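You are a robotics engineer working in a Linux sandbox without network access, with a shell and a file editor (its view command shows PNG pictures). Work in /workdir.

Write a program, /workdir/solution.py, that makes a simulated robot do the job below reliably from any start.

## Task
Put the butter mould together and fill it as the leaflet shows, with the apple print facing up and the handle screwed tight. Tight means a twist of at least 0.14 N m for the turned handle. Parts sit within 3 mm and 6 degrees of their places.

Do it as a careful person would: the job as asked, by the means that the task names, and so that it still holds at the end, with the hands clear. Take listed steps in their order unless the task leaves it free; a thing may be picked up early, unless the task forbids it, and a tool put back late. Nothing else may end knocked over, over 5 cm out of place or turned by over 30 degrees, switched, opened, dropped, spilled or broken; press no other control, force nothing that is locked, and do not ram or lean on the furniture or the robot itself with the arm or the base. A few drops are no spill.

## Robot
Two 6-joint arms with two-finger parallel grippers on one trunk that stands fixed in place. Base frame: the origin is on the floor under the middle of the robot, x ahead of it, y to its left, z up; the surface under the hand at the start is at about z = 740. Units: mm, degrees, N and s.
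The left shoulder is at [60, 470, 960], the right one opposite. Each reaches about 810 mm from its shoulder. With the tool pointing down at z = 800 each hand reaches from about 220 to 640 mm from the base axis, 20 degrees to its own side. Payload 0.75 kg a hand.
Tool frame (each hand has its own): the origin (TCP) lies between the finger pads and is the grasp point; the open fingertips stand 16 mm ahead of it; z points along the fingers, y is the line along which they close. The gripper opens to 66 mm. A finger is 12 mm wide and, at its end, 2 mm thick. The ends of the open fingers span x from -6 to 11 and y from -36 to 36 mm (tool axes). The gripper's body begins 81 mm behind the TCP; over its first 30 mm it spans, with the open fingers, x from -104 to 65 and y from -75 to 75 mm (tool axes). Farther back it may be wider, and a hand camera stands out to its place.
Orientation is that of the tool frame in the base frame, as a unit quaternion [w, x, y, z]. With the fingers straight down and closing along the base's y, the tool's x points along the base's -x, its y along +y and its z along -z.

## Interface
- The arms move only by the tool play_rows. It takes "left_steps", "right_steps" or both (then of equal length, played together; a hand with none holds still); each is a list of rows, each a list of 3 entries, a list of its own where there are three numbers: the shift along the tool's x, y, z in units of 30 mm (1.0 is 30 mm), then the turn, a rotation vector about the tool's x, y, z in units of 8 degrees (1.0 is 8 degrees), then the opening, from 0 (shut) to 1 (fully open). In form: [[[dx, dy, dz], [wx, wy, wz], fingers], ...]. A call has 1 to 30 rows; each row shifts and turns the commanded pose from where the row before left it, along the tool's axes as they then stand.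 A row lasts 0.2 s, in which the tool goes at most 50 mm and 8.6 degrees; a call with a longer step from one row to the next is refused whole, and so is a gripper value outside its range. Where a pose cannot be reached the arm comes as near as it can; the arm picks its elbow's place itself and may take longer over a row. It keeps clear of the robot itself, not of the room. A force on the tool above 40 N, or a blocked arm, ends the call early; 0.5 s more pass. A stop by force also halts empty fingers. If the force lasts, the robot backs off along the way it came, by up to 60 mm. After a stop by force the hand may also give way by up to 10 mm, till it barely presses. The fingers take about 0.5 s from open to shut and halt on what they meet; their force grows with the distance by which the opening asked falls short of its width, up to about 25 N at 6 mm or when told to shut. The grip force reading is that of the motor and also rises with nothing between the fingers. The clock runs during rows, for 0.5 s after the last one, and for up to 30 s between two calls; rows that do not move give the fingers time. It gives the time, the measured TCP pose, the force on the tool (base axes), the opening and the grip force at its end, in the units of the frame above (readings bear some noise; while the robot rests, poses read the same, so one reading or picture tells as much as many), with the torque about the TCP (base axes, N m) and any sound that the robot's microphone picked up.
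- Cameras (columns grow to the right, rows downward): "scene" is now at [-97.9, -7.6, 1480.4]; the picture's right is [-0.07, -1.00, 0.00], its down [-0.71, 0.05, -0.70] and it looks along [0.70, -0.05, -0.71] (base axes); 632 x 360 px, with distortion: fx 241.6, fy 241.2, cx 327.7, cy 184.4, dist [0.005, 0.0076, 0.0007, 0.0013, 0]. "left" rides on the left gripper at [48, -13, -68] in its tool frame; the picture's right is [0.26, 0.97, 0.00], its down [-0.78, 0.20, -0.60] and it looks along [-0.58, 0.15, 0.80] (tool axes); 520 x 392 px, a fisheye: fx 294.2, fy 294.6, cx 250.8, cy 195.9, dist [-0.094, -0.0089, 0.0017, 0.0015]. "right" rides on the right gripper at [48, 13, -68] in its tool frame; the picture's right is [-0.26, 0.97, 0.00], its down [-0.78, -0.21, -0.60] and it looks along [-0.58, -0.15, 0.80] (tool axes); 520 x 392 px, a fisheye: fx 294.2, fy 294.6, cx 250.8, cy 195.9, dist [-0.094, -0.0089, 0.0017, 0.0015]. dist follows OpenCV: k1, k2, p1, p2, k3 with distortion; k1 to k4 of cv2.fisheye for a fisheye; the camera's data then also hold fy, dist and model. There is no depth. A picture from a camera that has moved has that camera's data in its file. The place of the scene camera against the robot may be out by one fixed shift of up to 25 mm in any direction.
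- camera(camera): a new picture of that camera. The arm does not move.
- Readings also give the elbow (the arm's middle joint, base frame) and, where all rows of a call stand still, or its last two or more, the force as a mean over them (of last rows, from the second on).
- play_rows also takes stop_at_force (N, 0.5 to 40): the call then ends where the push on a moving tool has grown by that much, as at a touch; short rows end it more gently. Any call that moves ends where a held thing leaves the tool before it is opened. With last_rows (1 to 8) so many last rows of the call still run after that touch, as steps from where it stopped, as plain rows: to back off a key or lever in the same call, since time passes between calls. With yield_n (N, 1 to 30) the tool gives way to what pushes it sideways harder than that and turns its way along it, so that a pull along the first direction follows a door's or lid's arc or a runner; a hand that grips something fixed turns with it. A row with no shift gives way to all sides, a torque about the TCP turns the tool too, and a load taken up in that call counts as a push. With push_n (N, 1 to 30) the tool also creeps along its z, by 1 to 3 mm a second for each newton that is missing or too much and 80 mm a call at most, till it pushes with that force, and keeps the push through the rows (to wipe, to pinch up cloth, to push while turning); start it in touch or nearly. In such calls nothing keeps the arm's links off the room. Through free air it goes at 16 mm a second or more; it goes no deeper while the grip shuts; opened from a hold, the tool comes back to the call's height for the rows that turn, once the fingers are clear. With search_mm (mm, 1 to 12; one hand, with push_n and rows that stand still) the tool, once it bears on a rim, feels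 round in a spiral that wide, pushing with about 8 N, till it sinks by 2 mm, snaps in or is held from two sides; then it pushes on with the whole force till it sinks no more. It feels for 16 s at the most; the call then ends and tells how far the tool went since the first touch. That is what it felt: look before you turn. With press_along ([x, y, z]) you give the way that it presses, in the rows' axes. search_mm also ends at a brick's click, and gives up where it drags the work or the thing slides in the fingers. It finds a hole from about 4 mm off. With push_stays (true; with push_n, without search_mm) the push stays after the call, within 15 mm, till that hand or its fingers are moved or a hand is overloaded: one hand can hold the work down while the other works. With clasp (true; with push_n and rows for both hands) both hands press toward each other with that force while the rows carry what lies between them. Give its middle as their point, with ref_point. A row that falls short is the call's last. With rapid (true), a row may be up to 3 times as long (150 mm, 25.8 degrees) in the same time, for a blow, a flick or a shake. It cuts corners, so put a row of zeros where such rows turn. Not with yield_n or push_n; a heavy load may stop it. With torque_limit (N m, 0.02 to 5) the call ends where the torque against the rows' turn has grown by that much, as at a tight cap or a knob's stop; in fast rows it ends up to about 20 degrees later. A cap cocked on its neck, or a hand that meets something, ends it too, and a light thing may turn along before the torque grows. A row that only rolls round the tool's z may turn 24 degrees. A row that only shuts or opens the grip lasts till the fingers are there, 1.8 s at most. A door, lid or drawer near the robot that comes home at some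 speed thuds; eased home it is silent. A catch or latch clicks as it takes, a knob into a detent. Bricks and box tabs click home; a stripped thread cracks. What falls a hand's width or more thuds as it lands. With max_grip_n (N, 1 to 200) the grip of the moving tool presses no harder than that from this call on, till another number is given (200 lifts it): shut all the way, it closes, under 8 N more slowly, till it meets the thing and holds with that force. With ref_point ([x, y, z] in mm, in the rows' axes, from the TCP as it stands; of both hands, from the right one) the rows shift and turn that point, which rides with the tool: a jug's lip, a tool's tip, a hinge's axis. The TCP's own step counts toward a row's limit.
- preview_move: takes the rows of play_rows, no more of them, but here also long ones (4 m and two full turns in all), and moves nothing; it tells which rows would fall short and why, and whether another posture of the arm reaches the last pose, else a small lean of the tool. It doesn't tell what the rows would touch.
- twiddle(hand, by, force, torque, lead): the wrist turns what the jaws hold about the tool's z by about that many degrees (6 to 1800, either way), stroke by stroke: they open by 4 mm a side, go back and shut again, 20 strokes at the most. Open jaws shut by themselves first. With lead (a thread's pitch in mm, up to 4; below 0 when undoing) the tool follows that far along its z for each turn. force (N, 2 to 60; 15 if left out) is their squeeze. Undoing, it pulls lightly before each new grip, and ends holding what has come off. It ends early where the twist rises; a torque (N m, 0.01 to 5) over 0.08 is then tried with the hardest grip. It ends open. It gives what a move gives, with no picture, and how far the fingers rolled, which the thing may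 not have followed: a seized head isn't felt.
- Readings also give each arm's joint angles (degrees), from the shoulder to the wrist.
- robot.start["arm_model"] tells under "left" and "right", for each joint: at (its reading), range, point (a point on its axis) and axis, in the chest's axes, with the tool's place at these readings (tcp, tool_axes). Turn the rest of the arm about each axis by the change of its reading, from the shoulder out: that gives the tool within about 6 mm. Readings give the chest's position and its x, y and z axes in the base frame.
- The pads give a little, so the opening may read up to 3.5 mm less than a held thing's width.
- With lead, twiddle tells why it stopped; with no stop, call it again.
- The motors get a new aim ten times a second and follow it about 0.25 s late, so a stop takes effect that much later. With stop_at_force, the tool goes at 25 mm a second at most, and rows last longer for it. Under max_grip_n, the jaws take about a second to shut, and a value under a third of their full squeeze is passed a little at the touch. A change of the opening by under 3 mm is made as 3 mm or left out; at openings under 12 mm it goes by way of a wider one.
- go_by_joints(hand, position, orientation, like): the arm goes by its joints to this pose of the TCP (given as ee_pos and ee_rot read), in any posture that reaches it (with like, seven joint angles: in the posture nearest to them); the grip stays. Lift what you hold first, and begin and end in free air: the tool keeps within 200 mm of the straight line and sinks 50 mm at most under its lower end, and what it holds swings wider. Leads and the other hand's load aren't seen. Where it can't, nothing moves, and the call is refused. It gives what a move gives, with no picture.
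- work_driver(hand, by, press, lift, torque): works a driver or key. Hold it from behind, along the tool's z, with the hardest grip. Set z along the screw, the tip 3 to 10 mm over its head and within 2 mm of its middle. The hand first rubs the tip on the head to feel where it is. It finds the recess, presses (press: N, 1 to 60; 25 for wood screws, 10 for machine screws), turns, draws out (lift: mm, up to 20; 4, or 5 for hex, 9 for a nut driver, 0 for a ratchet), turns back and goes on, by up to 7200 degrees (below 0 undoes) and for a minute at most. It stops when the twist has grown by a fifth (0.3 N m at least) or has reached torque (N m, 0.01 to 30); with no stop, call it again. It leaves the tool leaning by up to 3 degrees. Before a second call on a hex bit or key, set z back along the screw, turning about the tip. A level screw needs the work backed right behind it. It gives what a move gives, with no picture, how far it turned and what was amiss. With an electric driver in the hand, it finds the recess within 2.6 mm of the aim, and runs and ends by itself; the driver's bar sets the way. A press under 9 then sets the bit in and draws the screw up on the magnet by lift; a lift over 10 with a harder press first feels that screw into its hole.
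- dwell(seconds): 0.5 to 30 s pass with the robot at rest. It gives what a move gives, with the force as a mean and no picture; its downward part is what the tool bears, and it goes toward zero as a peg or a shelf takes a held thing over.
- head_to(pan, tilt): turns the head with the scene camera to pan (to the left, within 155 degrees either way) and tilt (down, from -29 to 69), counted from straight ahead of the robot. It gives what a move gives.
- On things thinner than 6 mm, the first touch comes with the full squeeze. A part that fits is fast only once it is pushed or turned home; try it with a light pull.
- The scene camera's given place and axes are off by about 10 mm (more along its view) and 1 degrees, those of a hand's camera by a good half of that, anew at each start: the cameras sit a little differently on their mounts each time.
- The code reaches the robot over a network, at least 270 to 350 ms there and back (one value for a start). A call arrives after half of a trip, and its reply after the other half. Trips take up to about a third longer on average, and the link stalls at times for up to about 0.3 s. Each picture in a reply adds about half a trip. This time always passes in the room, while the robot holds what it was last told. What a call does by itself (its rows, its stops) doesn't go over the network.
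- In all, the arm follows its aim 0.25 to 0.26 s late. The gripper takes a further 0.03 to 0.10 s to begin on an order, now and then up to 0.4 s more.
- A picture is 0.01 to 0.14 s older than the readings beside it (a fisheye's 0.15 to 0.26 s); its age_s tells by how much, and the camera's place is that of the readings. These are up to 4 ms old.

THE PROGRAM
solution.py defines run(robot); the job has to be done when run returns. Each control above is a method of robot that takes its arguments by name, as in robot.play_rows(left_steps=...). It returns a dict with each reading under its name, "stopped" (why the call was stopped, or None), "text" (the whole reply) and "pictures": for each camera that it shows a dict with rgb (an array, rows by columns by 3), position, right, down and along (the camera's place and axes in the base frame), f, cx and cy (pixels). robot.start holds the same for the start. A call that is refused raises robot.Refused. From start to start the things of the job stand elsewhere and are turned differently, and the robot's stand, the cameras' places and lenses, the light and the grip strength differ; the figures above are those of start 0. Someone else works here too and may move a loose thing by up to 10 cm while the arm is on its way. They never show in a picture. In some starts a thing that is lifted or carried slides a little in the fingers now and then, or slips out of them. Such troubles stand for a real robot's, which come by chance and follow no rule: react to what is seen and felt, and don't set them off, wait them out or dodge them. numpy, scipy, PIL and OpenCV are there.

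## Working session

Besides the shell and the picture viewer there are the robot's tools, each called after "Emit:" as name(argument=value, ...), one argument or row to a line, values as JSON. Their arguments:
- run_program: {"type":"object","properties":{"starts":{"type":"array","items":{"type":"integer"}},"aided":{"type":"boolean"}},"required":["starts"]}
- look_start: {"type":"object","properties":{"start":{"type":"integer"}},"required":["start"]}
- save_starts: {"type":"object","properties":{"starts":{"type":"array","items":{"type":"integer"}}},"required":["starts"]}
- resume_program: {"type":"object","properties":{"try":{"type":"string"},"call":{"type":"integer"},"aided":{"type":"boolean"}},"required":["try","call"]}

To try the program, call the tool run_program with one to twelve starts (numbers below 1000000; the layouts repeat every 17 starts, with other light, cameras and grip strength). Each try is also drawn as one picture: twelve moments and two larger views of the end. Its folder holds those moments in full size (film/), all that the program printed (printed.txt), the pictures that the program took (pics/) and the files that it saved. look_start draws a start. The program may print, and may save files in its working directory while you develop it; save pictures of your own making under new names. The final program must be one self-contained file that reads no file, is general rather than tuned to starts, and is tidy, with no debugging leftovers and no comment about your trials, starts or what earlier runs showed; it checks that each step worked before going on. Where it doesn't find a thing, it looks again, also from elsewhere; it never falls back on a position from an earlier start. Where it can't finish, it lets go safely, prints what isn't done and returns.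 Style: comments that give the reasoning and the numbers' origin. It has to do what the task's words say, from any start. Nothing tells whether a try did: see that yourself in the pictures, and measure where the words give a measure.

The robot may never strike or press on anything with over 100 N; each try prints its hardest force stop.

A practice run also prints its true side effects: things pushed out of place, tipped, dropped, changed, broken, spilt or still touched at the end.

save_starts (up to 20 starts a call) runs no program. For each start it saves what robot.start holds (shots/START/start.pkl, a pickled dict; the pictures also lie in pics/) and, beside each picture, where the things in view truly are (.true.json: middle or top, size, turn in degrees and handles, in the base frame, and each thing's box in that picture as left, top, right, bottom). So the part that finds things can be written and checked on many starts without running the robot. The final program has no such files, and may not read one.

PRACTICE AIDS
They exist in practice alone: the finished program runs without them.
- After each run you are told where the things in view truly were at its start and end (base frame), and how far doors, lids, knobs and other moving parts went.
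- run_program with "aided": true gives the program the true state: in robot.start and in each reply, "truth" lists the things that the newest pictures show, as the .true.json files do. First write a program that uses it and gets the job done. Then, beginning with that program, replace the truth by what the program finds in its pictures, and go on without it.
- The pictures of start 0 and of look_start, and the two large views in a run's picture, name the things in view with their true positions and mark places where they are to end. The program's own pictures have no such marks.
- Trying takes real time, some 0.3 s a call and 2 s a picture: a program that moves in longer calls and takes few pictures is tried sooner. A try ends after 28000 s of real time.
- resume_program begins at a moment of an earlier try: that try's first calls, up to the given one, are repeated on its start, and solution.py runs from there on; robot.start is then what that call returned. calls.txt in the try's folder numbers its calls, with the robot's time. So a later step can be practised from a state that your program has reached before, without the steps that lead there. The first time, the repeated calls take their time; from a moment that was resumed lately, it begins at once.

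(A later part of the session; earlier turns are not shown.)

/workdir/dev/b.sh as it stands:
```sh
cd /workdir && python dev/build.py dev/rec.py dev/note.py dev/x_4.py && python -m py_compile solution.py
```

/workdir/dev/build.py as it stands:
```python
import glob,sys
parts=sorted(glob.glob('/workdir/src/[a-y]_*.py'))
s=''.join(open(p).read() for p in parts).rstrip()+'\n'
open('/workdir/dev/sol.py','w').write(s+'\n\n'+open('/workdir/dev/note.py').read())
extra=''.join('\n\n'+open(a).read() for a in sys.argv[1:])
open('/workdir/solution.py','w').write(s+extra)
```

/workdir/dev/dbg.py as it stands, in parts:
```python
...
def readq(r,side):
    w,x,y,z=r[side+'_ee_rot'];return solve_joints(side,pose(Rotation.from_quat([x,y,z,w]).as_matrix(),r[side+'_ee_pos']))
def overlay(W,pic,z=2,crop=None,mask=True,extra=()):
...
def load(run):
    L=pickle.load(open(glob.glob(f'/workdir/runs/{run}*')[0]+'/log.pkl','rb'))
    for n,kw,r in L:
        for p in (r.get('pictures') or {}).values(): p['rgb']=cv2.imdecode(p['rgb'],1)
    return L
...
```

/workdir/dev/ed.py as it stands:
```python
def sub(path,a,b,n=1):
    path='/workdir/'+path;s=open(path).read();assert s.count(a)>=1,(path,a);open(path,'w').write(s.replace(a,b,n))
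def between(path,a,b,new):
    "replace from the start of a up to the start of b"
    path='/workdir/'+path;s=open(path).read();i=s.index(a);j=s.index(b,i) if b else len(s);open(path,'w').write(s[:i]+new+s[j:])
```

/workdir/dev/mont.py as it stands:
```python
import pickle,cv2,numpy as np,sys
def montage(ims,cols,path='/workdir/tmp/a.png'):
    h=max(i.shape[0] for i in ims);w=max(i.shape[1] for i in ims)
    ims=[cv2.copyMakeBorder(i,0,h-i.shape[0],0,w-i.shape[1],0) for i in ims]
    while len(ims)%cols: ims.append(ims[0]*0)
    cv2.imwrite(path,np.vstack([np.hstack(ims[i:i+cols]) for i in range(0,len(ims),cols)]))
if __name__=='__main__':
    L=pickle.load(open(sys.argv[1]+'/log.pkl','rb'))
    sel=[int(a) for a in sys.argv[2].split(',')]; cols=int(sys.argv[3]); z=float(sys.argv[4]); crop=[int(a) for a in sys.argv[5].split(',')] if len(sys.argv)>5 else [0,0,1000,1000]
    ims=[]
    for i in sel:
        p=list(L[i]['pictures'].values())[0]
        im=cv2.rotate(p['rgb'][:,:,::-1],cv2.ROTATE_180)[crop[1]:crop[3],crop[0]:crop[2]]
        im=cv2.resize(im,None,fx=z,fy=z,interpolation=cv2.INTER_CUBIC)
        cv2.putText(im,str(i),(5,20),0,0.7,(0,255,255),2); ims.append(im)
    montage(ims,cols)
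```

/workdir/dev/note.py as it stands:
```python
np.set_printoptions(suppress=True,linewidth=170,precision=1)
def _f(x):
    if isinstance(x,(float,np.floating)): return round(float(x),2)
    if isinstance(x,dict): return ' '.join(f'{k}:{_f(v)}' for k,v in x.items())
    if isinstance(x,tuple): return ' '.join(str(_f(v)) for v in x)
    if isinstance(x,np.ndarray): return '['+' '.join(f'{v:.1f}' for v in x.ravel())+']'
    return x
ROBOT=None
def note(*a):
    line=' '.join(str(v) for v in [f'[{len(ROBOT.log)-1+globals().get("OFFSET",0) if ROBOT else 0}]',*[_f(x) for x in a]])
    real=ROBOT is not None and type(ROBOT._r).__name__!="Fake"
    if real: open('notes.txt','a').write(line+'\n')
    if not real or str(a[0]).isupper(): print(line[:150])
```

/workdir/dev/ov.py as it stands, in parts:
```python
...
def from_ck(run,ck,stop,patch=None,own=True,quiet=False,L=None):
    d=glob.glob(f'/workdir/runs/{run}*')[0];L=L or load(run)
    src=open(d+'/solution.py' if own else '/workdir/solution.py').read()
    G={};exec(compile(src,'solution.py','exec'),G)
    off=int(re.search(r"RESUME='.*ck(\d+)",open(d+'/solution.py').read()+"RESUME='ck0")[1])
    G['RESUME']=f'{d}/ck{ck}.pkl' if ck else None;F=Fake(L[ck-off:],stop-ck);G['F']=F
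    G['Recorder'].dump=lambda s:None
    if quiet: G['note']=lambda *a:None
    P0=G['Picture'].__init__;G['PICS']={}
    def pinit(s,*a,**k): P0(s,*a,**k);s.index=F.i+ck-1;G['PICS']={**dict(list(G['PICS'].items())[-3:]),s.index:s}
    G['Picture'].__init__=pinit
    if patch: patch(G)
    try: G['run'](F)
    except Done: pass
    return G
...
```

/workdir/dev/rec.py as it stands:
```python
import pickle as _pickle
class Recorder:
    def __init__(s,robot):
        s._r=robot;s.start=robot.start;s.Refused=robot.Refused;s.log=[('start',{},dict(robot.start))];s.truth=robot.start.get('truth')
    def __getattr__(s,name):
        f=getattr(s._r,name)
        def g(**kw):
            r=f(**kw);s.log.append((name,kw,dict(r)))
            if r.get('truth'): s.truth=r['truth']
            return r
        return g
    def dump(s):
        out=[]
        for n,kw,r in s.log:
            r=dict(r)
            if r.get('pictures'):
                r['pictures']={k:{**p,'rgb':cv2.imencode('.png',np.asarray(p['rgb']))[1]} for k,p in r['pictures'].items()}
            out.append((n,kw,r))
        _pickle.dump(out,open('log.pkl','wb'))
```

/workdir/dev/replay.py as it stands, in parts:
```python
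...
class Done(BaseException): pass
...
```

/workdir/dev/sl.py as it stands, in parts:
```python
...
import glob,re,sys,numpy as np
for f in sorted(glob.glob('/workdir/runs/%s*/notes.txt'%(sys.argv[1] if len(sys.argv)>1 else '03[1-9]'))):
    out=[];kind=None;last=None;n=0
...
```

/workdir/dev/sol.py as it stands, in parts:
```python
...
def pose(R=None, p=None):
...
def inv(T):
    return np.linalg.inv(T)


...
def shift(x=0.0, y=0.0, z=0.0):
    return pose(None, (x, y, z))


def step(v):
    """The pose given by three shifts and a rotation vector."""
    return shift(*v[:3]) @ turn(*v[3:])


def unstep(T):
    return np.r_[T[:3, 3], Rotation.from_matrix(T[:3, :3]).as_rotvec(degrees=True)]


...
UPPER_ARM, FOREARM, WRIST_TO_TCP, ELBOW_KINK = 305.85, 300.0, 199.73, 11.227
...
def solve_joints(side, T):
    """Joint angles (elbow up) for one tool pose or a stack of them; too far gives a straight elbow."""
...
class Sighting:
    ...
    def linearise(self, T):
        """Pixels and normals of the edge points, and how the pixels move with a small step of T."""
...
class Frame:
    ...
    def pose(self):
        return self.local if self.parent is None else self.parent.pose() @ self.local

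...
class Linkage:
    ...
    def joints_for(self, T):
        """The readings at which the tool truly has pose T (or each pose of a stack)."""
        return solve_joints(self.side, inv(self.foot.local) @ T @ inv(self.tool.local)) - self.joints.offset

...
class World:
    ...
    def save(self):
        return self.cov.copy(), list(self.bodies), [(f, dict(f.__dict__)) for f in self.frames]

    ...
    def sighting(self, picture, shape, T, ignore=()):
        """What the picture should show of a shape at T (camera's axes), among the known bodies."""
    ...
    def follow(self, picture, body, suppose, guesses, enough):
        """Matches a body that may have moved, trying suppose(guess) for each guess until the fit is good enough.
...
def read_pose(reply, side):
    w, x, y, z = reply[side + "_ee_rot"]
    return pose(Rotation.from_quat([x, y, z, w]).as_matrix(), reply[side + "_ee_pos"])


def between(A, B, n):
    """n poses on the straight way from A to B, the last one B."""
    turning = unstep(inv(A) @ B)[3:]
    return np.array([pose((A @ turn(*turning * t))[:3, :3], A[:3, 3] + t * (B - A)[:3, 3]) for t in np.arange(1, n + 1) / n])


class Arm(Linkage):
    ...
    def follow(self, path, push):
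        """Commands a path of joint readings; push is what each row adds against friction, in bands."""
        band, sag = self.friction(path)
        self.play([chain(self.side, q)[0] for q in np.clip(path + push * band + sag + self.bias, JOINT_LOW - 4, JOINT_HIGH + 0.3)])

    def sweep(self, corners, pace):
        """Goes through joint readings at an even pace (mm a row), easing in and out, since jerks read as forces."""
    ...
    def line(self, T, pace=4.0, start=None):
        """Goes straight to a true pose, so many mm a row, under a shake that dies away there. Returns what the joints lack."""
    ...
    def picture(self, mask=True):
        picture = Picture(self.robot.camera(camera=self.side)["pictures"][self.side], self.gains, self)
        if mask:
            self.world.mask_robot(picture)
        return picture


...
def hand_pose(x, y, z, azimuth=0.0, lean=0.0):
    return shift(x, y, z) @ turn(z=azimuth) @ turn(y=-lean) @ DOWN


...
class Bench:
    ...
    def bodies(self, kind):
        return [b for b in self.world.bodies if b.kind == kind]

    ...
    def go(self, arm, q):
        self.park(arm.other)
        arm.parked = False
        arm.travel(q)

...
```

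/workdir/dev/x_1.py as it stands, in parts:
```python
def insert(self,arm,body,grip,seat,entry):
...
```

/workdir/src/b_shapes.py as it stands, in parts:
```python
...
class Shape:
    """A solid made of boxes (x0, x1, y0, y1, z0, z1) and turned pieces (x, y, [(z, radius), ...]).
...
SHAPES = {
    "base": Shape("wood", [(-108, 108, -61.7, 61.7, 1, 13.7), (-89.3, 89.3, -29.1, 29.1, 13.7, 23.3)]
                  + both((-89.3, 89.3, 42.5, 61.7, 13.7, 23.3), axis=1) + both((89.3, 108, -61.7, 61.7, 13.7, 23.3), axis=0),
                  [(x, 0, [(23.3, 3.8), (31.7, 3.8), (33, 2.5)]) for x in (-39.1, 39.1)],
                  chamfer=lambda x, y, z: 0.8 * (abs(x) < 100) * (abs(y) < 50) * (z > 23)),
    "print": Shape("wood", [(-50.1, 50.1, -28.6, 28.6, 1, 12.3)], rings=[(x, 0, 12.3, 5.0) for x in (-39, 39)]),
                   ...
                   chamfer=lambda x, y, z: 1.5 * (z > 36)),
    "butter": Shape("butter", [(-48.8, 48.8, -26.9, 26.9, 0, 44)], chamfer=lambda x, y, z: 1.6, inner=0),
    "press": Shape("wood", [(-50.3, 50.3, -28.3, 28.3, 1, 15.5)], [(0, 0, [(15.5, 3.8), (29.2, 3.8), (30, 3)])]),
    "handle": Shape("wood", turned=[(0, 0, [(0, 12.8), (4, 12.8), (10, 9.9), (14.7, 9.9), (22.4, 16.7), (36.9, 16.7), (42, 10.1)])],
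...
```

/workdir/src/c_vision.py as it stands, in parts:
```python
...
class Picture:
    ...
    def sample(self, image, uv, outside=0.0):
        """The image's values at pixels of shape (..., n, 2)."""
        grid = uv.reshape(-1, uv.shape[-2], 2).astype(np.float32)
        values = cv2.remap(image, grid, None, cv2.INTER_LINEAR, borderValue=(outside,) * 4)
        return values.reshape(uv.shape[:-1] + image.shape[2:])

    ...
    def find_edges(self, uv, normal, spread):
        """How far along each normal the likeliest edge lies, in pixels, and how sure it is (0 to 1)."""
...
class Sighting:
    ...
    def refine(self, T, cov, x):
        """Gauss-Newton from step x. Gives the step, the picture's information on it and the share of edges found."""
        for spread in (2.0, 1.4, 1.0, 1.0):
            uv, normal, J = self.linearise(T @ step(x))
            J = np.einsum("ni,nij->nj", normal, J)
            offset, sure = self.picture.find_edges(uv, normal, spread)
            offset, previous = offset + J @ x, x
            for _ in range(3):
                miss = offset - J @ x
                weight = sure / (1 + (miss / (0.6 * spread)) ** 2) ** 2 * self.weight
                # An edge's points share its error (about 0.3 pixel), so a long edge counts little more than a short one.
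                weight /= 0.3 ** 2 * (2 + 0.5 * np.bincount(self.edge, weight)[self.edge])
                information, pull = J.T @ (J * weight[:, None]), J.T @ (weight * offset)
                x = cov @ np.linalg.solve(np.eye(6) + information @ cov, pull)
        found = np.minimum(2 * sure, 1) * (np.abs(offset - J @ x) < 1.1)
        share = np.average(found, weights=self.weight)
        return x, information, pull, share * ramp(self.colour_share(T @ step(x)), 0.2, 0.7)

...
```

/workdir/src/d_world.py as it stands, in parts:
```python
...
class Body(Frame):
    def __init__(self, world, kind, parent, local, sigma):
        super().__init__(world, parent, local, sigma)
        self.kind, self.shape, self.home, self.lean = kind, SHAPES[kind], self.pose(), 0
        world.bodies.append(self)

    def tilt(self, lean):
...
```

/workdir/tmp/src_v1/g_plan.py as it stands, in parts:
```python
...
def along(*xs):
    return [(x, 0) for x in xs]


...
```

```bash
cd /workdir; python - <<'E'
import sys;sys.path.insert(0,'dev')
from ed import *
sub('src/c_vision.py','''            offset, sure = self.picture.find_edges(uv, normal, spread)
''','''            offset, sure = self.picture.find_edges(uv, normal, spread)
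            if self.shape.colour == "butter":
                # Its rounded edges shade off within the outline; the outline is where the yellow ends.
                sure *= 1 - self.picture.sample(self.picture.maps["butter"], uv + (offset + 3)[None, :, None] * normal)[0]
''')
E
sh dev/b.sh; cat > dev/t3.py <<'E'
from ov import *
import io,contextlib as cl
for run in sys.argv[1:]:
    lines=open(glob.glob(f'/workdir/runs/{run}*')[0]+'/notes.txt').read().split('\n')
    a=[int(l[1:l.index(']')]) for l in lines if ' plan butter' in l][-1];b=[int(l[1:l.index(']')]) for l in lines if ' seated butter' in l][-1]
    L=load(run);out=io.StringIO()
    with cl.redirect_stdout(out): from_ck(run,a,b+1,None,False,False,L)
    print(run)
    for l in out.getvalue().split('\n'):
        if any(k in l for k in(' hold',' at grip','seated',' end ','TROUBLE')): print('  ',l)
E
cd dev; python t3.py 034_start27 034_start29 034_start34
```

```text
034_start27
   [339] at grip [-0.4 -0.4 -0.2 0.4 -0.1 0.1]
   [343] hold 0.81 [-0.2 0.6 -0.8 0.0 1.2 -0.2]
   [345] hold 0.8 [0.3 0.6 -1.2 0.1 1.3 -0.0]
   [350] hold 0.86 [0.4 0.6 -1.3 0.1 1.3 0.0]
   [352] hold 0.81 [0.5 0.6 -1.2 0.1 1.1 -0.1]
   [354] hold 0.82 [0.4 0.5 -1.1 0.1 1.1 -0.1]
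   [354] end [-1.0 -1.6 54.7 -0.8 0.3 -0.4]
   [356] hold 0.84 [0.4 0.5 -1.2 0.1 1.1 -0.1]
   [360] hold 0.84 [0.5 0.5 -1.2 0.1 1.1 -0.1]
   [365] hold 0.85 [-0.3 0.5 -0.9 0.0 1.5 -0.2]
   [370] hold 0.82 [-0.1 0.5 -0.8 0.1 1.2 -0.2]
   [370] end [-1.1 0.9 23.5 -0.3 -0.2 -0.0]
   [373] seated butter 0.95 [1.0 1.3 -4.1 1.4 -2.1 0.7] [0, 0]
034_start29
   [397] at grip [0.1 -1.3 1.2 -0.1 -0.0 -0.1]
   [400] hold 0.82 [2.2 0.6 -0.7 0.5 0.4 0.3]
   [402] hold 0.82 [2.3 0.7 -0.8 0.5 0.4 0.2]
   [406] hold 0.79 [2.3 0.7 -0.8 0.5 0.4 0.2]
   [411] hold 0.74 [2.3 0.7 -0.7 0.6 0.3 0.2]
   [416] hold 0.83 [2.2 0.6 -0.3 0.6 -0.1 -0.1]
   [416] end [0.6 2.3 26.5 0.5 -0.8 -0.1]
   [419] seated butter 0.95 [0.7 1.3 -3.1 -0.5 0.2 0.0] [0, 0]
034_start34
   [458] at grip [-1.0 0.1 -0.5 -0.0 0.1 0.2]
   [462] hold 0.82 [-2.3 0.0 -1.0 0.7 2.4 0.9]
   [464] hold 0.74 [-2.5 0.0 -0.9 0.8 2.4 1.1]
   [469] hold 0.83 [-2.6 0.1 -1.1 0.8 2.7 1.2]
   [474] hold 0.83 [-2.5 0.1 -1.0 0.9 2.6 1.2]
   [479] hold 0.88 [-2.4 0.1 -0.9 0.9 2.5 1.1]
   [484] hold 0.0 [-2.4 0.1 -0.9 0.9 2.5 1.1]
   [484] TROUBLE the butter is not seen in the hand
```

```bash
cd /workdir/dev; cat > t4.py <<'E'
"butter outline residuals at the prior pose in the first in-hand picture, and in the hover pictures"
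from ov import *
import pickle
ims=[];data=[]
for run in sys.argv[1:]:
    lines=open(glob.glob(f'/workdir/runs/{run}*')[0]+'/notes.txt').read().split('\n')
    k=[i for i,l in enumerate(lines) if ' plan butter' in l][-1];num=lambda l:int(l[1:l.index(']')])
    a=num(lines[k]);b=[num(l) for l in lines[k:] if ' hold ' in l][0]
    def patch(G):
        H=G['Hands'];h0=H.check_hold;c0=H.confirm
        def keep(tag,s,arm,body,p):
            C=inv(arm.camera.pose());T=C@body.pose();S=s.world.sighting(p,body.shape,T,[body]);uv,n,J=S.linearise(T)
            off,sure=p.find_edges(uv,n,5.0);key=np.round(S.points/[30,20,30]).astype(int)
            P=S.points;lab=np.where(abs(S.along[:,0])>.1,np.where(P[:,1]>0,'y+','y-'),np.where(abs(S.along[:,1])>.1,np.where(P[:,0]>0,'x+','x-'),'vert'));lab=np.char.add(lab,np.where(P[:,2]>30,'t','b'))
            print(run,tag,'eye',inv(T)[:3,3].round(0),{k:(round(np.median(off[lab==k]),1),int((lab==k).sum())) for k in np.unique(lab).tolist()})
            data.append((run,tag,p.rgb,p.blocked,p.maps['butter'],(p.focal,p.centre,p.lens),T,arm.camera.local,arm.width))
        def hold(s,arm):
            p=arm.picture();keep('hand',s,arm,arm.held,p);ims.append(overlay(s.world,p,1.3,mask=False));raise Done()
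        def confirm(s,arm,body):
            c0(s,arm,body);keep('conf',s,arm,body,G['PICS'][max(G['PICS'])])
        H.check_hold=hold;H.confirm=confirm
    from_ck(run,a,b+1,patch,True,True)
montage(ims[:4],2);pickle.dump(data,open('../tmp/butter.pkl','wb'))
E
python t4.py 034_start34 034_start29 034_start27 034_start26 034_start30 034_start31 034_start33 034_start28 2>&1 | sed 's/np.float64//g; s/034_start//'
```

```text
34 conf eye [-44.  10. 162.] {'x+t': ((0.4), 14), 'x-t': ((0.1), 10), 'y+t': ((0.0), 25), 'y-t': ((-0.2), 26)}
34 conf eye [-42.  13. 140.] {'x+t': ((0.5), 14), 'x-t': ((0.1), 8), 'y+t': ((-0.1), 25), 'y-t': ((-0.3), 26)}
34 hand eye [-41.  13. 118.] {'x+t': ((1.9), 14), 'x-t': ((-0.5), 7), 'y+t': ((-2.9), 17), 'y-t': ((-2.1), 20)}
29 conf eye [ 42. -15. 172.] {'x+t': ((0.4), 9), 'x-t': ((0.2), 14), 'y+t': ((-0.3), 26), 'y-t': ((-0.4), 25)}
29 conf eye [ 43. -17. 150.] {'x+t': ((0.3), 10), 'x-t': ((0.5), 14), 'y+t': ((-0.4), 26), 'y-t': ((-0.5), 25)}
29 hand eye [ 44. -17. 127.] {'x+t': ((-0.1), 10), 'x-t': ((0.4), 14), 'y+t': ((-1.6), 20), 'y-t': ((-2.6), 18)}
27 conf eye [-45.  18. 169.] {'x+t': ((-0.1), 14), 'x-t': ((0.1), 14), 'y+t': ((-0.3), 26), 'y-t': ((-0.6), 26)}
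27 conf eye [-46.  16. 148.] {'x+t': ((0.0), 14), 'x-t': ((0.1), 14), 'y+t': ((-0.4), 26), 'y-t': ((-0.8), 26)}
27 hand eye [-42.  16. 120.] {'x+t': ((1.3), 14), 'x-t': ((-1.8), 14), 'y+t': ((-2.3), 18), 'y-t': ((-1.7), 20)}
26 conf eye [ 52.  16. 166.] {'vertb': ((0.2), 8), 'vertt': ((-0.0), 4), 'x+b': ((0.6), 6), 'x-t': ((0.6), 14), 'y+t': ((-0.0), 25), 'y-t': ((-0.3), 26)}
26 conf eye [ 55.  16. 142.] {'vertb': ((0.0), 8), 'vertt': ((-0.2), 4), 'x+b': ((0.4), 10), 'x-t': ((0.8), 14), 'y+t': ((-0.2), 26), 'y-t': ((-0.3), 26)}
26 hand eye [ 53.  17. 123.] {'vertb': ((-0.1), 8), 'vertt': ((-0.0), 4), 'x+b': ((0.0), 9), 'x-t': ((1.5), 14), 'y+t': ((-2.8), 16), 'y-t': ((-1.5), 21)}
30 conf eye [-37.  15. 175.] {'x+t': ((0.4), 14), 'x-t': ((0.2), 14), 'y+t': ((-0.4), 26), 'y-t': ((-0.6), 26)}
30 conf eye [-35.  17. 153.] {'x+t': ((0.3), 14), 'x-t': ((0.1), 13), 'y+t': ((-0.4), 26), 'y-t': ((-0.5), 26)}
30 hand eye [-35.  17. 132.] {'x+t': ((1.7), 14), 'x-t': ((-0.7), 10), 'y+t': ((-2.4), 17), 'y-t': ((-3.2), 20)}
31 conf eye [-39.   1. 156.] {'x+t': ((0.1), 14), 'x-t': ((0.9), 2), 'y+t': ((-0.1), 23), 'y-t': ((-0.1), 26)}
31 conf eye [-37.   2. 130.] {'x+t': ((0.2), 14), 'x-t': ((1.3), 2), 'y+t': ((-0.2), 23), 'y-t': ((-0.3), 26)}
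31 hand eye [-37.   2. 109.] {'x+t': ((1.7), 14), 'x-t': ((12.1), 1), 'y+t': ((-7.9), 17), 'y-t': ((-8.8), 20)}
33 conf eye [-43.  13. 162.] {'x+t': ((0.2), 14), 'x-t': ((-0.2), 7), 'y+t': ((-0.4), 25), 'y-t': ((-0.7), 26)}
33 conf eye [-42.  13. 141.] {'x+t': ((0.1), 14), 'x-t': ((-0.1), 8), 'y+t': ((-0.2), 25), 'y-t': ((-1.0), 26)}
33 hand eye [-42.  12. 118.] {'x+t': ((0.9), 14), 'x-t': ((-1.7), 7), 'y+t': ((-2.8), 16), 'y-t': ((-2.4), 19)}
28 conf eye [-22.  12. 161.] {'x+t': ((0.2), 14), 'x-t': ((-0.0), 3), 'y+t': ((0.0), 22), 'y-t': ((-0.2), 26)}
28 conf eye [-29.  16. 132.] {'x+t': ((0.3), 14), 'x-t': ((0.0), 6), 'y+t': ((0.0), 24), 'y-t': ((-0.1), 26)}
28 hand eye [-29.  15. 112.] {'x+t': ((0.6), 14), 'x-t': ((-0.1), 5), 'y+t': ((-2.6), 16), 'y-t': ((-2.3), 21)}
```

View /workdir/tmp/a.png

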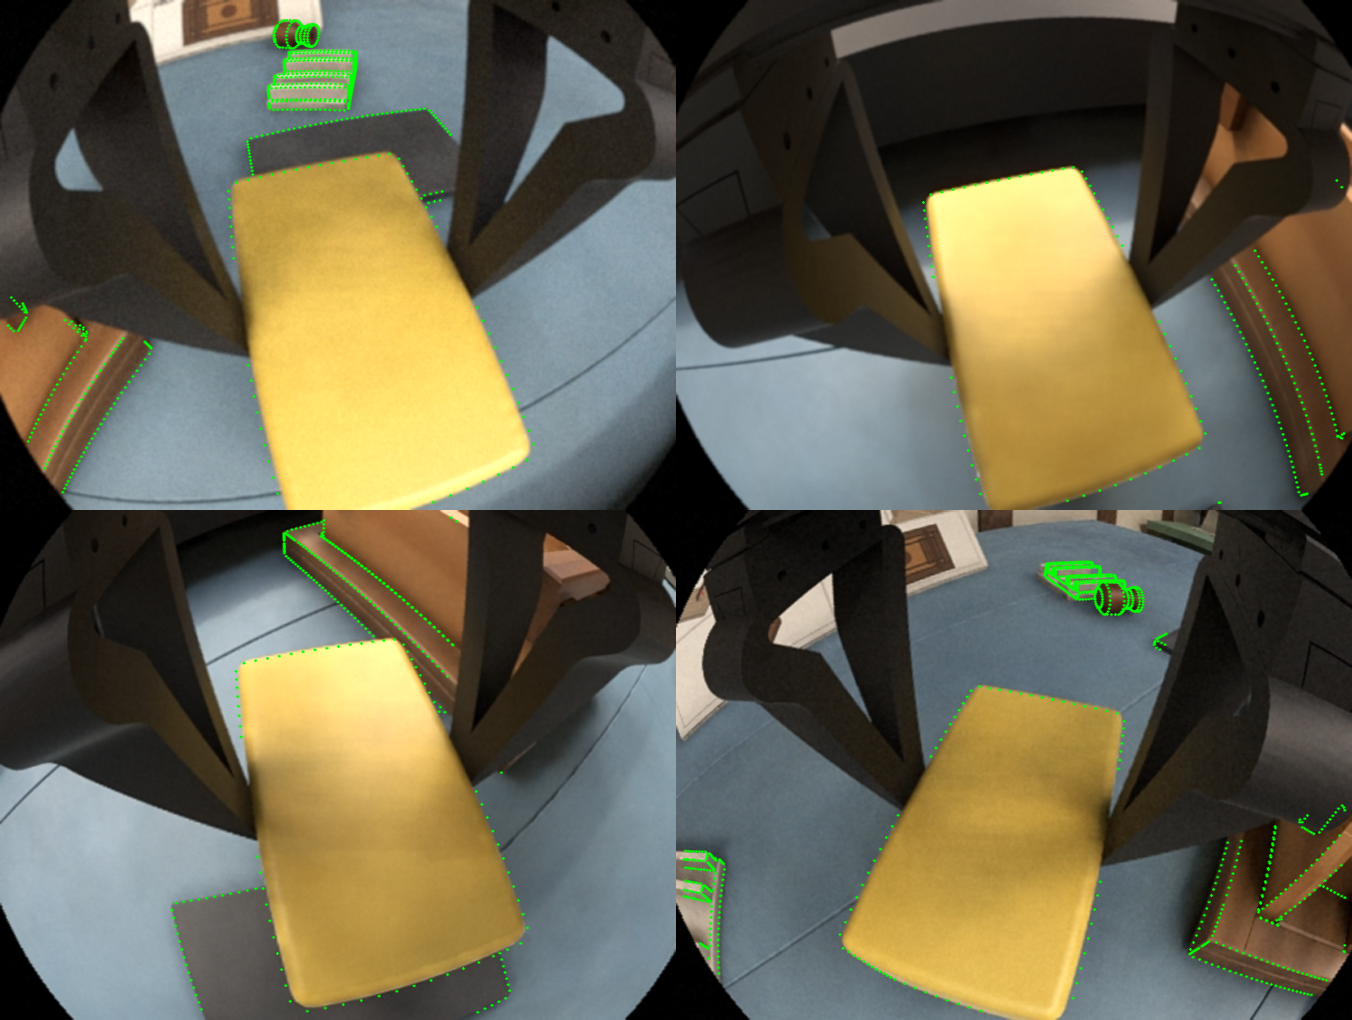

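```bash
cd /workdir; python - <<'E'
import sys;sys.path.insert(0,'dev')
from ed import *
sub('src/b_shapes.py','''    "butter": Shape("butter", [(-48.8, 48.8, -26.9, 26.9, 0, 44)], chamfer=lambda x, y, z: 1.6, inner=0),
''','''    "butter": Shape("butter", [(-48.9, 48.9, -26.75, 26.75, 0, 44)], chamfer=lambda x, y, z: 1.6, inner=0),
    "held butter": Shape("butter", [(-49, 49, -26.2, 26.2, 0, 44)], chamfer=lambda x, y, z: 1.6, inner=0),  # it gives
''')
sub('src/d_world.py','''        self.kind, self.shape, self.home, self.lean = kind, SHAPES[kind], self.pose(), 0
        world.bodies.append(self)
''','''        self.kind, self.home, self.lean = kind, self.pose(), 0
        world.bodies.append(self)

    @property
    def shape(self):
        held = self.parent is not None and not isinstance(self.parent, Body)
        return SHAPES["held butter" if held and self.kind == "butter" else self.kind]
''')
E
sh dev/b.sh; cd dev; python t3.py 034_start27 034_start29 034_start34 034_start26 034_start30 | awk '/start/||/at grip/||/seated/||/ end /||/TROUBLE/||(/hold/&&c++%3==0)'; cd ..; grep -H -B2 "do not get down" runs/034*/notes.txt | cut -c6-100
```

```text
034_start27
   [339] at grip [-0.3 -0.5 -0.2 0.3 -0.3 0.2]
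   [343] hold 0.97 [0.3 0.1 0.0 0.4 -0.6 0.0]
   [355] hold 0.94 [0.3 0.1 0.0 0.3 -0.5 0.0]
   [357] end [-2.4 -1.0 56.0 -0.6 1.9 -0.2]
   [364] hold 0.95 [0.3 0.1 -0.0 0.2 -0.4 0.1]
   [374] end [-2.1 1.7 24.6 -0.0 1.7 0.2]
   [377] seated butter 0.94 [-0.3 0.9 -2.9 0.5 -0.0 0.2] [0, 0]
034_start29
   [397] at grip [0.2 -1.3 1.3 -0.1 -0.1 -0.1]
   [400] hold 0.95 [0.4 0.2 1.2 0.3 -0.1 0.1]
   [412] hold 0.94 [1.2 0.1 1.1 -0.0 -0.7 -0.1]
   [422] TROUBLE the butter is not seen in the hand
034_start34
   [458] at grip [-0.9 0.0 -0.4 -0.1 0.0 0.2]
   [462] hold 0.98 [-1.5 0.1 -0.5 -0.1 0.5 -0.0]
   [474] hold 0.98 [-1.5 0.1 -0.4 -0.1 0.5 0.1]
   [484] TROUBLE the butter is not seen in the hand
034_start26
   [324] at grip [-1.2 -0.1 -1.2 0.0 -0.2 -0.3]
   [328] hold 0.96 [-1.3 -0.2 -0.7 -0.9 0.4 -0.1]
   [340] hold 0.97 [-1.4 -0.3 -0.7 -1.2 0.6 -0.1]
   [351] hold 0.97 [-1.4 -0.3 -0.8 -1.2 0.7 -0.1]
   [351] end [0.3 -0.7 70.9 -0.9 -1.7 1.8]
   [364] hold 0.0 [-1.4 -0.3 -0.7 -1.2 0.8 -0.2]
   [364] TROUBLE the butter is not seen in the hand
034_start30
   [373] at grip [0.1 -0.0 0.8 -0.2 -0.0 -0.1]
   [383] hold 0.9 [-0.1 0.1 0.4 0.1 0.6 -0.3]
   [398] hold 0.7 [-8.0 0.0 -15.2 0.1 3.9 -0.5]
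034_start29/notes.txt-[307] confirm clamp 0.96 [-0.4 0.9 0.8 0.1 -0.0 -0.1]
034_start29/notes.txt-[310] at grip [4.6 0.9 2.7 -0.3 0.4 -0.3]
034_start29/notes.txt:[310] TROUBLE the fingers do not get down to the clamp

034_start30/notes.txt-[198] confirm end 0.82 [-0.4 0.4 0.7 -0.0 -0.1 0.0]
034_start30/notes.txt-[201] at grip [-0.0 -1.0 5.2 0.3 0.0 0.2]
034_start30/notes.txt:[201] TROUBLE the fingers do not get down to the end

034_start31/notes.txt-[65] confirm base 0.78 [-0.4 -0.6 0.3 0.0 0.1 -0.0]
034_start31/notes.txt-[68] at grip [-5.8 -1.9 -6.3 0.2 -0.8 -0.1]
034_start31/notes.txt:[68] TROUBLE the fingers do not get down to the base

034_start32/notes.txt-[123] confirm print 0.89 [0.4 0.2 0.3 -0.0 0.0 -0.1]
034_start32/notes.txt-[126] at grip [5.1 11.6 -9.6 -0.7 1.5 1.5]
034_start32/notes.txt:[126] TROUBLE the fingers do not get down to the print

034_start33/notes.txt-[241] confirm end 0.85 [0.3 -0.2 0.3 -0.0 -0.0 0.1]
034_start33/notes.txt-[244] at grip [3.5 1.4 -5.3 -0.4 0.1 -0.3]
034_start33/notes.txt:[244] TROUBLE the fingers do not get down to the end
```

```bash
cd /workdir/dev; cat > ls.py <<'E'
"per line() call: joint command at the end, joints before and after"
from dbg import *
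rows=[]
for d in sorted(glob.glob('/workdir/runs/03[3-4]*')):
    try: L=pickle.load(open(d+'/log.pkl','rb'))
    except Exception: continue
    C={s:read_pose(L[0][2],s) for s in('left','right')};Q={s:readq(L[0][2],s) for s in C};ok={s:True for s in C}
    for i,(n,kw,r) in enumerate(L):
        if n!='play_rows': continue
        s='left' if 'left_steps' in kw else 'right';P=[]
        for dd,w,o in kw[s+'_steps']:
            C[s]=C[s]@step(np.r_[np.array(dd)*30,np.array(w)*8]);P.append(C[s])
        q=readq(r,s)
        if r['stopped'] or 'push_n' in kw or any('out of reach' in k for k in r): C[s]=read_pose(r,s);ok[s]='commanded pose is now' in str(r['stopped'])
        elif len(P)>=14 and ok[s]:
            qs=solve_joints(s,np.array(P));dq=np.diff(qs[-12:,1])
            if (np.diff(np.sign(dq[np.abs(dq)>1e-3]))!=0).sum()>=4: rows.append((int(d.split('start')[1]),i,s=='left',len(P),r[s+'_gripper_width'],*qs[-1],*Q[s],*q))
        Q[s]=q
np.save('../tmp/lines.npy',np.array(rows,float));print(len(rows))
E
python ls.py; cat > t5.py <<'E'
from dbg import *
A=np.load('../tmp/lines.npy');cmd,q0,q=A[:,5:11],A[:,11:17],A[:,17:23]
out=UPPER_ARM*np.sin(np.radians(q[:,1]+ELBOW_KINK))+FOREARM*np.sin(np.radians(q[:,1]+q[:,2]))
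lack=cmd-q;move=q-q0
for lo,hi in((0,300),(300,380),(380,440),(440,490),(490,530),(530,560),(560,620)):
    m=(out>=lo)&(out<hi)&(A[:,4]>60)
    print(lo,hi,m.sum(),'mean',lack[m].mean(0),'sd',lack[m].std(0))
    for j in(1,2): print('     j',j,*[f'{nm} {lack[m&k,j].mean():.2f}±{lack[m&k,j].std():.2f}({(m&k).sum()})' for nm,k in(('neg',move[:,j]<-1),('still',abs(move[:,j])<=1),('pos',move[:,j]>1))])
for s,a,b in((29,304,310),(30,195,201),(31,62,68),(32,120,126),(33,238,244)):
    for k in np.nonzero((A[:,0]==s)&(A[:,1]>=a)&(A[:,1]<=b))[0]: print(s,int(A[k,1]),int(out[k]),'cmd',cmd[k,:3],'lack',lack[k],'move',move[k,:3])
E
python t5.py 2>/dev/null
```

```text
3004
0 300 9 mean [-0.04 -0.22 -0.18  1.78  0.57 -1.61] sd [0.3  0.07 0.1  0.34 0.44 0.21]
     j 1 neg nan±nan(0) still -0.24±0.08(5) pos -0.19±0.03(4)
     j 2 neg nan±nan(0) still -0.18±0.10(9) pos nan±nan(0)
300 380 55 mean [ 0.06 -0.02 -0.04  0.2   0.18  0.01] sd [0.14 0.4  0.48 0.87 0.54 0.74]
     j 1 neg -0.25±0.09(4) still -0.09±0.41(23) pos 0.08±0.40(28)
     j 2 neg -0.11±0.02(3) still -0.04±0.50(51) pos 0.28±0.00(1)
380 440 40 mean [ 0.04 -0.45 -0.02  1.1   0.06 -0.77] sd [0.18 0.35 0.28 0.6  0.26 0.55]
     j 1 neg -0.36±0.24(4) still -0.55±0.36(20) pos -0.34±0.31(16)
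     j 2 neg -0.07±0.17(3) still -0.01±0.30(33) pos -0.06±0.25(4)
440 490 47 mean [-0.03 -0.4   0.02  0.32  0.   -0.13] sd [0.16 0.46 0.45 0.72 0.4  0.38]
     j 1 neg -0.63±0.38(9) still -0.43±0.46(18) pos -0.27±0.44(20)
     j 2 neg -0.31±0.39(3) still 0.04±0.46(42) pos 0.06±0.00(2)
490 530 52 mean [ 0.04 -0.58  0.16  0.2  -0.2  -0.05] sd [0.13 0.47 0.51 0.41 0.32 0.27]
     j 1 neg -0.77±0.51(20) still -0.63±0.46(13) pos -0.35±0.32(19)
     j 2 neg -0.02±0.63(15) still 0.23±0.44(32) pos 0.30±0.31(5)
530 560 90 mean [ 0.09 -0.6   0.09  0.36 -0.25 -0.17] sd [0.32 0.72 0.53 0.51 0.4  0.34]
     j 1 neg -0.89±0.61(35) still -0.36±0.86(35) pos -0.51±0.40(20)
     j 2 neg 0.04±0.65(26) still 0.11±0.48(59) pos 0.19±0.37(5)
560 620 54 mean [ 0.06 -0.77  0.49  0.65 -0.37 -0.2 ] sd [0.15 0.48 0.86 0.77 0.52 0.48]
     j 1 neg -0.65±0.34(2) still -0.81±0.45(35) pos -0.70±0.54(17)
     j 2 neg 0.31±0.24(4) still 0.44±0.80(41) pos 0.79±1.19(9)
29 305 566 cmd [-40.15  60.16  52.08] lack [ 0.07  0.11 -0.44  0.95  0.4  -0.3 ] move [0.12 2.31 0.53]
29 306 566 cmd [-40.14  60.35  52.33] lack [ 0.16 -0.34 -0.08  0.39  0.09  0.04] move [-0.09  0.65 -0.1 ]
29 308 566 cmd [-40.15  61.89  52.2 ] lack [ 0.1  -0.4   0.    0.73 -0.37 -0.23] move [ 0.06  1.59 -0.22]
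29 309 565 cmd [-40.14  61.82  52.27] lack [ 0.12 -0.51 -0.2   0.65 -0.03 -0.13] move [-0.01  0.04  0.28]
29 310 565 cmd [-40.13  61.72  52.26] lack [ 0.14 -0.75 -0.17  0.09 -0.14  0.71] move [-0.01  0.15 -0.04]
30 195 577 cmd [27.99 54.86 42.13] lack [-0.14 -0.31 -0.71 -0.05  0.1   0.15] move [-0.08 -0.   -0.98]
30 196 578 cmd [27.87 55.22 42.01] lack [-0.05 -0.14 -0.11 -0.16 -0.26  0.02] move [-0.22  0.18 -0.72]
30 197 577 cmd [27.93 55.44 42.47] lack [-0.02 -0.17 -0.3  -0.17  0.1   0.37] move [0.04 0.26 0.65]
30 199 576 cmd [28.03 57.05 45.21] lack [-0.1  -0.31 -0.55 -0.15  0.16  0.09] move [0.18 1.75 2.99]
30 200 577 cmd [27.99 57.11 44.9 ] lack [-0.12 -0.29 -0.59 -0.18 -0.03  0.21] move [-0.02  0.04 -0.27]
30 201 577 cmd [27.97 57.1  44.79] lack [-0.12 -0.69 -0.59 -0.2   0.26 -0.03] move [-0.02  0.39 -0.12]
31 63 546 cmd [-47.05  51.32  62.81] lack [-0.   -0.43  0.47  0.44 -0.73 -0.36] move [ 0.26  1.86 -0.21]
31 64 544 cmd [-47.06  51.58  63.17] lack [-0.01 -0.17  0.09  0.25 -0.36 -0.07] move [-0.   -0.    0.73]
31 66 545 cmd [-47.03  54.2   63.19] lack [ 0.11  0.37  0.36  0.24 -0.76 -0.22] move [-0.09  2.07 -0.25]
31 67 545 cmd [-46.94  54.84  63.2 ] lack [ 0.17  0.98  0.45  0.21 -0.91 -0.55] move [ 0.02  0.03 -0.08]
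31 68 545 cmd [-46.88  55.46  63.28] lack [ 0.32  1.58  0.47 -0.29 -0.93 -0.07] move [-0.08  0.03  0.07]
32 120 538 cmd [-27.4   50.66  65.46] lack [ 0.1  -0.23 -0.23  0.91 -0.15 -0.31] move [-0.1   2.74 -0.01]
32 121 539 cmd [-27.36  50.85  65.06] lack [ 0.18 -0.36 -0.41  0.97 -0.3  -0.32] move [-0.03  0.32 -0.21]
32 122 539 cmd [-27.28  50.76  64.85] lack [ 0.2  -0.29 -0.58  0.82  0.21 -0.24] move [ 0.05 -0.15 -0.05]
32 124 539 cmd [-27.29  52.65  64.92] lack [ 0.55  0.92 -0.35  0.28  0.05 -0.55] move [-0.34  0.68 -0.16]
32 125 540 cmd [-26.98  53.71  65.  ] lack [ 1.61  1.48  0.26  0.5  -0.31 -1.3 ] move [-0.76  0.5  -0.53]
32 126 540 cmd [-26.02  54.36  65.53] lack [ 2.45  2.1   0.63  0.21  0.08 -1.7 ] move [0.12 0.02 0.15]
33 238 589 cmd [17.11 61.   34.44] lack [-0.02  0.33 -0.79 -0.51  0.15  0.07] move [-0.03  0.3  -1.91]
33 239 589 cmd [17.1  61.36 34.67] lack [-0.05 -0.03 -1.02 -0.53  0.35  0.05] move [0.03 0.73 0.46]
33 240 589 cmd [17.09 61.28 34.57] lack [-0.04 -0.34 -1.12 -0.74  0.3   0.55] move [-0.02  0.23  0.  ]
33 242 589 cmd [17.12 62.89 35.94] lack [-0.1  -0.35 -1.82 -0.55  0.68  0.54] move [0.09 1.61 2.07]
33 243 588 cmd [17.06 62.9  35.19] lack [-0.16  0.06 -2.88 -0.72  1.39  0.93] move [-0.   -0.39  0.31]
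33 244 590 cmd [17.03 63.05 34.75] lack [-0.16  0.24 -1.81 -0.56  0.7   0.55] move [-0.02 -0.03 -1.5 ]
```

```bash
cd /workdir; cat > dev/x_7.py <<'E'
def run(robot):
    J=_Job(robot);arm=J.arms[1];out=[]
    J.go(arm,arm.joints_for(hand_pose(400,-200,960)))
    def line(T,width,tail,fade,pace=3):
        start=arm.pose();v=unstep(inv(start)@T)
        poses=between(start,T,int(np.linalg.norm(v[:3])/pace)+2)
        path=arm.joints_for(np.array([*poses,*[T]*tail]));k=np.arange(len(path))[:,None]
        arm.follow(path,width*np.minimum((len(path)-1-k)/fade,1)*np.cos((k+arm.PHASE)*np.pi/2))
        return path[-1]-arm.q
    for p in ((400,-200,880),(380,-50,880),(330,40,880)):
        T=hand_pose(*p,60);arm.sweep([arm.joints_for(T)],20);txt=[]
        for width,tail,fade in((1.55,12,14),(2.0,12,14),(2.6,12,14),(2.0,20,22)):
            E=[];Q=[]
            for d in((0,0,12),(0,0,-10),(6,8,10),(-6,-8,-8),(0,0,12),(0,0,0)):
                if any(d): arm.sweep([arm.joints_for(shift(*d)@T)],6)
                Q.append(line(T,width,tail,fade));E.append((arm.pose()-T)[:3,3])
            E=np.array(E);Q=np.array(Q);txt.append(f'{width}/{fade}: h{np.linalg.norm(E[:,:2].std(0)):.1f} v{E[:,2].std():.1f} m{np.linalg.norm(E.mean(0)):.1f}')
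            out.append((p,width,fade,Q,E))
        print(int(arm.q[2]),' | '.join(txt))
    _pickle.dump(out,open('band.pkl','wb'))
E
python dev/build.py dev/rec.py dev/note.py dev/x_4.py dev/x_7.py
```

```text
(no output)
```

Emit:
run_program(
  starts=[29,30,33,32],
)

```text
start 29: the program ran to its end; ended at 460 s after 137 calls; force stops 0; side effects: none; picture: runs/035_start29/film.png
truly, at the start (base frame, mm): mould base middle [487.0, 41.0, 756.0], turned -92.0 degrees; apple print board middle [339.0, 181.0, 746.0], turned 78.0 degrees; grooved side middle [570.0, 269.0, 786.0], turned -57.0 degrees; end board middle [630.0, -121.0, 781.0], turned -12.0 degrees; mould clamp middle [386.0, -363.0, 759.0], turned 138.0 degrees; grooved side middle [617.0, 299.0, 786.0], turned 123.0 degrees; end board middle [681.0, -132.0, 781.0], turned -12.0 degrees; mould clamp middle [633.0, 48.0, 759.0], turned -72.0 degrees; butter block middle [311.0, 13.0, 762.0], turned -157.0 degrees; pressing board middle [423.0, 414.0, 755.0], turned 84.0 degrees; turned handle middle [576.0, -290.0, 757.0], turned 105.0 degrees; butter slate middle [445.0, -170.0, 743.0], turned -90.0 degrees; long rack middle [593.0, 284.0, 750.0], turned -57.0 degrees
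truly, at the end (base frame, mm): mould base middle [487.0, 41.0, 756.0], turned -92.0 degrees; apple print board middle [339.0, 181.0, 746.0], turned 78.0 degrees; grooved side middle [570.0, 269.0, 786.0], turned -57.0 degrees; end board middle [630.0, -121.0, 781.0], turned -12.0 degrees; mould clamp middle [386.0, -363.0, 759.0], turned 138.0 degrees; grooved side middle [617.0, 299.0, 786.0], turned 123.0 degrees; end board middle [681.0, -132.0, 781.0], turned -12.0 degrees; mould clamp middle [633.0, 48.0, 759.0], turned -72.0 degrees; butter block middle [311.0, 13.0, 762.0], turned -157.0 degrees; pressing board middle [423.0, 414.0, 755.0], turned 84.0 degrees; turned handle middle [576.0, -290.0, 757.0], turned 105.0 degrees; butter slate middle [445.0, -170.0, 743.0], turned -90.0 degrees; long rack middle [593.0, 284.0, 750.0], turned -57.0 degrees; short rack middle [655.0, -127.0, 750.0], turned -102.0 degrees
95 1.55/14: h0.6 v0.8 m1.3 | 2.0/14: h0.9 v0.7 m1.4 | 2.6/14: h0.9 v0.6 m1.0 | 2.0/22: h0.6 v0.6 m0.6
63 1.55/14: h0.8 v0.9 m1.1 | 2.0/14: h0.8 v0.9 m1.3 | 2.6/14: h0.9 v0.9 m1.0 | 2.0/22: h0.6 v1.6 m2.2
35 1.55/14: h0.9 v3.0 m3.4 | 2.0/14: h0.8 v3.2 m2.5 | 2.6/14: h0.9 v1.9 m3.0 | 2.0/22: h0.8 v1.8 m3.8

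start 30: the program ran to its end; ended at 466 s after 137 calls; force stops 0; side effects: none; picture: runs/035_start30/film.png
truly, at the start (base frame, mm): mould base middle [568.0, 59.0, 756.0], turned -6.0 degrees; apple print board middle [356.0, 81.0, 746.0], turned -175.0 degrees; grooved side middle [507.0, 331.0, 786.0], turned -94.0 degrees; end board middle [556.0, -173.0, 781.0], turned 24.0 degrees; mould clamp middle [419.0, -312.0, 759.0], turned 78.0 degrees; grooved side middle [562.0, 327.0, 786.0], turned 86.0 degrees; end board middle [604.0, -152.0, 781.0], turned 24.0 degrees; mould clamp middle [600.0, -285.0, 759.0], turned 19.0 degrees; butter block middle [281.0, -69.0, 762.0], turned -110.0 degrees; pressing board middle [402.0, 342.0, 755.0], turned 74.0 degrees; turned handle middle [520.0, -305.0, 757.0], turned -138.0 degrees; butter slate middle [445.0, -170.0, 743.0], turned -90.0 degrees; short rack middle [580.0, -163.0, 750.0], turned -66.0 degrees; long rack middle [535.0, 329.0, 750.0], turned -94.0 degrees
truly, at the end (base frame, mm): mould base middle [568.0, 59.0, 756.0], turned -6.0 degrees; apple print board middle [356.0, 81.0, 746.0], turned -175.0 degrees; grooved side middle [507.0, 331.0, 786.0], turned -94.0 degrees; end board middle [556.0, -173.0, 781.0], turned 24.0 degrees; mould clamp middle [419.0, -312.0, 759.0], turned 78.0 degrees; grooved side middle [562.0, 327.0, 786.0], turned 86.0 degrees; end board middle [604.0, -152.0, 781.0], turned 24.0 degrees; mould clamp middle [600.0, -285.0, 759.0], turned 19.0 degrees; butter block middle [281.0, -69.0, 762.0], turned -110.0 degrees; pressing board middle [402.0, 342.0, 755.0], turned 74.0 degrees; turned handle middle [520.0, -305.0, 757.0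], turned -138.0 degrees; butter slate middle [445.0, -170.0, 743.0], turned -90.0 degrees; short rack middle [580.0, -163.0, 750.0], turned -66.0 degrees; long rack middle [535.0, 329.0, 750.0], turned -94.0 degrees
95 1.55/14: h0.7 v0.9 m2.1 | 2.0/14: h0.7 v0.5 m2.3 | 2.6/14: h0.5 v0.7 m1.9 | 2.0/22: h0.6 v0.6 m2.2
63 1.55/14: h0.5 v1.7 m2.7 | 2.0/14: h0.5 v0.9 m3.0 | 2.6/14: h0.5 v0.9 m1.4 | 2.0/22: h0.6 v1.0 m1.9
35 1.55/14: h0.5 v2.4 m2.3 | 2.0/14: h0.8 v1.8 m2.0 | 2.6/14: h0.8 v2.1 m2.6 | 2.0/22: h0.8 v2.9 m2.6

start 33: the program ran to its end; ended at 453 s after 137 calls; force stops 0; side effects: none; picture: runs/035_start33/film.png
truly, at the start (base frame, mm): mould base middle [360.0, 108.0, 756.0], turned -65.0 degrees; apple print board middle [593.0, 12.0, 746.0], turned 72.0 degrees; grooved side middle [594.0, 250.0, 786.0], turned -86.0 degrees; end board middle [563.0, -192.0, 781.0], turned 3.0 degrees; mould clamp middle [664.0, -153.0, 759.0], turned 176.0 degrees; grooved side middle [650.0, 254.0, 786.0], turned 94.0 degrees; end board middle [614.0, -189.0, 781.0], turned 3.0 degrees; mould clamp middle [638.0, -308.0, 759.0], turned -122.0 degrees; butter block middle [376.0, -377.0, 762.0], turned -62.0 degrees; pressing board middle [491.0, 482.0, 755.0], turned -158.0 degrees; turned handle middle [485.0, -333.0, 757.0], turned 123.0 degrees; butter slate middle [445.0, -170.0, 743.0], turned -90.0 degrees; short rack middle [589.0, -190.0, 750.0], turned -87.0 degrees; long rack middle [622.0, 252.0, 750.0], turned -86.0 degrees
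truly, at the end (base frame, mm): mould base middle [360.0, 108.0, 756.0], turned -65.0 degrees; apple print board middle [593.0, 12.0, 746.0], turned 72.0 degrees; grooved side middle [594.0, 250.0, 786.0], turned -86.0 degrees; end board middle [563.0, -192.0, 781.0], turned 3.0 degrees; mould clamp middle [664.0, -153.0, 759.0], turned 176.0 degrees; grooved side middle [650.0, 254.0, 786.0], turned 94.0 degrees; end board middle [614.0, -189.0, 781.0], turned 3.0 degrees; mould clamp middle [638.0, -308.0, 759.0], turned -122.0 degrees; butter block middle [376.0, -377.0, 762.0], turned -62.0 degrees; pressing board middle [491.0, 482.0, 755.0], turned -158.0 degrees; turned handle middle [485.0, -333.0, 757.0], turned 123.0 degrees; butter slate middle [445.0, -170.0, 743.0], turned -90.0 degrees; short rack middle [589.0, -190.0, 750.0], turned -87.0 degrees; long rack middle [622.0, 252.0, 750.0], turned -86.0 degrees
95 1.55/14: h0.8 v0.5 m1.9 | 2.0/14: h0.3 v0.5 m1.8 | 2.6/14: h0.6 v0.8 m2.0 | 2.0/22: h0.6 v0.6 m1.9
63 1.55/14: h0.7 v0.9 m2.1 | 2.0/14: h0.4 v1.4 m1.7 | 2.6/14: h0.6 v1.1 m1.9 | 2.0/22: h0.9 v0.7 m2.2
35 1.55/14: h1.0 v3.6 m1.7 | 2.0/14: h1.0 v2.1 m1.8 | 2.6/14: h0.8 v4.5 m3.1 | 2.0/22: h0.7 v3.5 m2.3

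start 32: the program ran to its end; ended at 461 s after 137 calls; force stops 0; side effects: none; picture: runs/035_start32/film.png
truly, at the start (base frame, mm): mould base middle [488.0, 69.0, 756.0], turned -88.0 degrees; apple print board middle [632.0, 210.0, 746.0], turned -5.0 degrees; grooved side middle [588.0, 354.0, 786.0], turned -92.0 degrees; end board middle [530.0, -111.0, 781.0], turned -3.0 degrees; mould clamp middle [592.0, -226.0, 759.0], turned -22.0 degrees; grooved side middle [644.0, 352.0, 786.0], turned 88.0 degrees; end board middle [582.0, -113.0, 781.0], turned -3.0 degrees; mould clamp middle [477.0, -364.0, 759.0], turned -74.0 degrees; butter block middle [312.0, -28.0, 762.0], turned -172.0 degrees; pressing board middle [333.0, 415.0, 755.0], turned -100.0 degrees; turned handle middle [650.0, -330.0, 757.0], turned -50.0 degrees; butter slate middle [445.0, -170.0, 743.0], turned -90.0 degrees; short rack middle [556.0, -112.0, 750.0], turned -93.0 degrees
truly, at the end (base frame, mm): mould base middle [488.0, 69.0, 756.0], turned -88.0 degrees; apple print board middle [632.0, 210.0, 746.0], turned -5.0 degrees; grooved side middle [588.0, 354.0, 786.0], turned -92.0 degrees; end board middle [530.0, -111.0, 781.0], turned -3.0 degrees; mould clamp middle [592.0, -226.0, 759.0], turned -22.0 degrees; grooved side middle [644.0, 352.0, 786.0], turned 88.0 degrees; end board middle [582.0, -113.0, 781.0], turned -3.0 degrees; mould clamp middle [477.0, -364.0, 759.0], turned -74.0 degrees; butter block middle [312.0, -28.0, 762.0], turned -172.0 degrees; pressing board middle [333.0, 415.0, 755.0], turned -100.0 degrees; turned handle middle [650.0, -330.0, 757.0], turned -50.0 degrees; butter slate middle [445.0,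 -170.0, 743.0], turned -90.0 degrees; short rack middle [556.0, -112.0, 750.0], turned -93.0 degrees; long rack middle [616.0, 353.0, 750.0], turned -92.0 degrees
95 1.55/14: h0.5 v1.0 m1.5 | 2.0/14: h0.4 v0.5 m1.5 | 2.6/14: h0.6 v0.2 m0.9 | 2.0/22: h0.4 v0.4 m1.2
63 1.55/14: h0.6 v1.0 m3.2 | 2.0/14: h0.4 v0.9 m3.0 | 2.6/14: h1.0 v1.2 m2.5 | 2.0/22: h0.7 v1.1 m2.9
35 1.55/14: h1.0 v4.7 m1.9 | 2.0/14: h0.6 v2.5 m2.6 | 2.6/14: h1.1 v3.3 m2.0 | 2.0/22: h0.8 v2.9 m2.2
```

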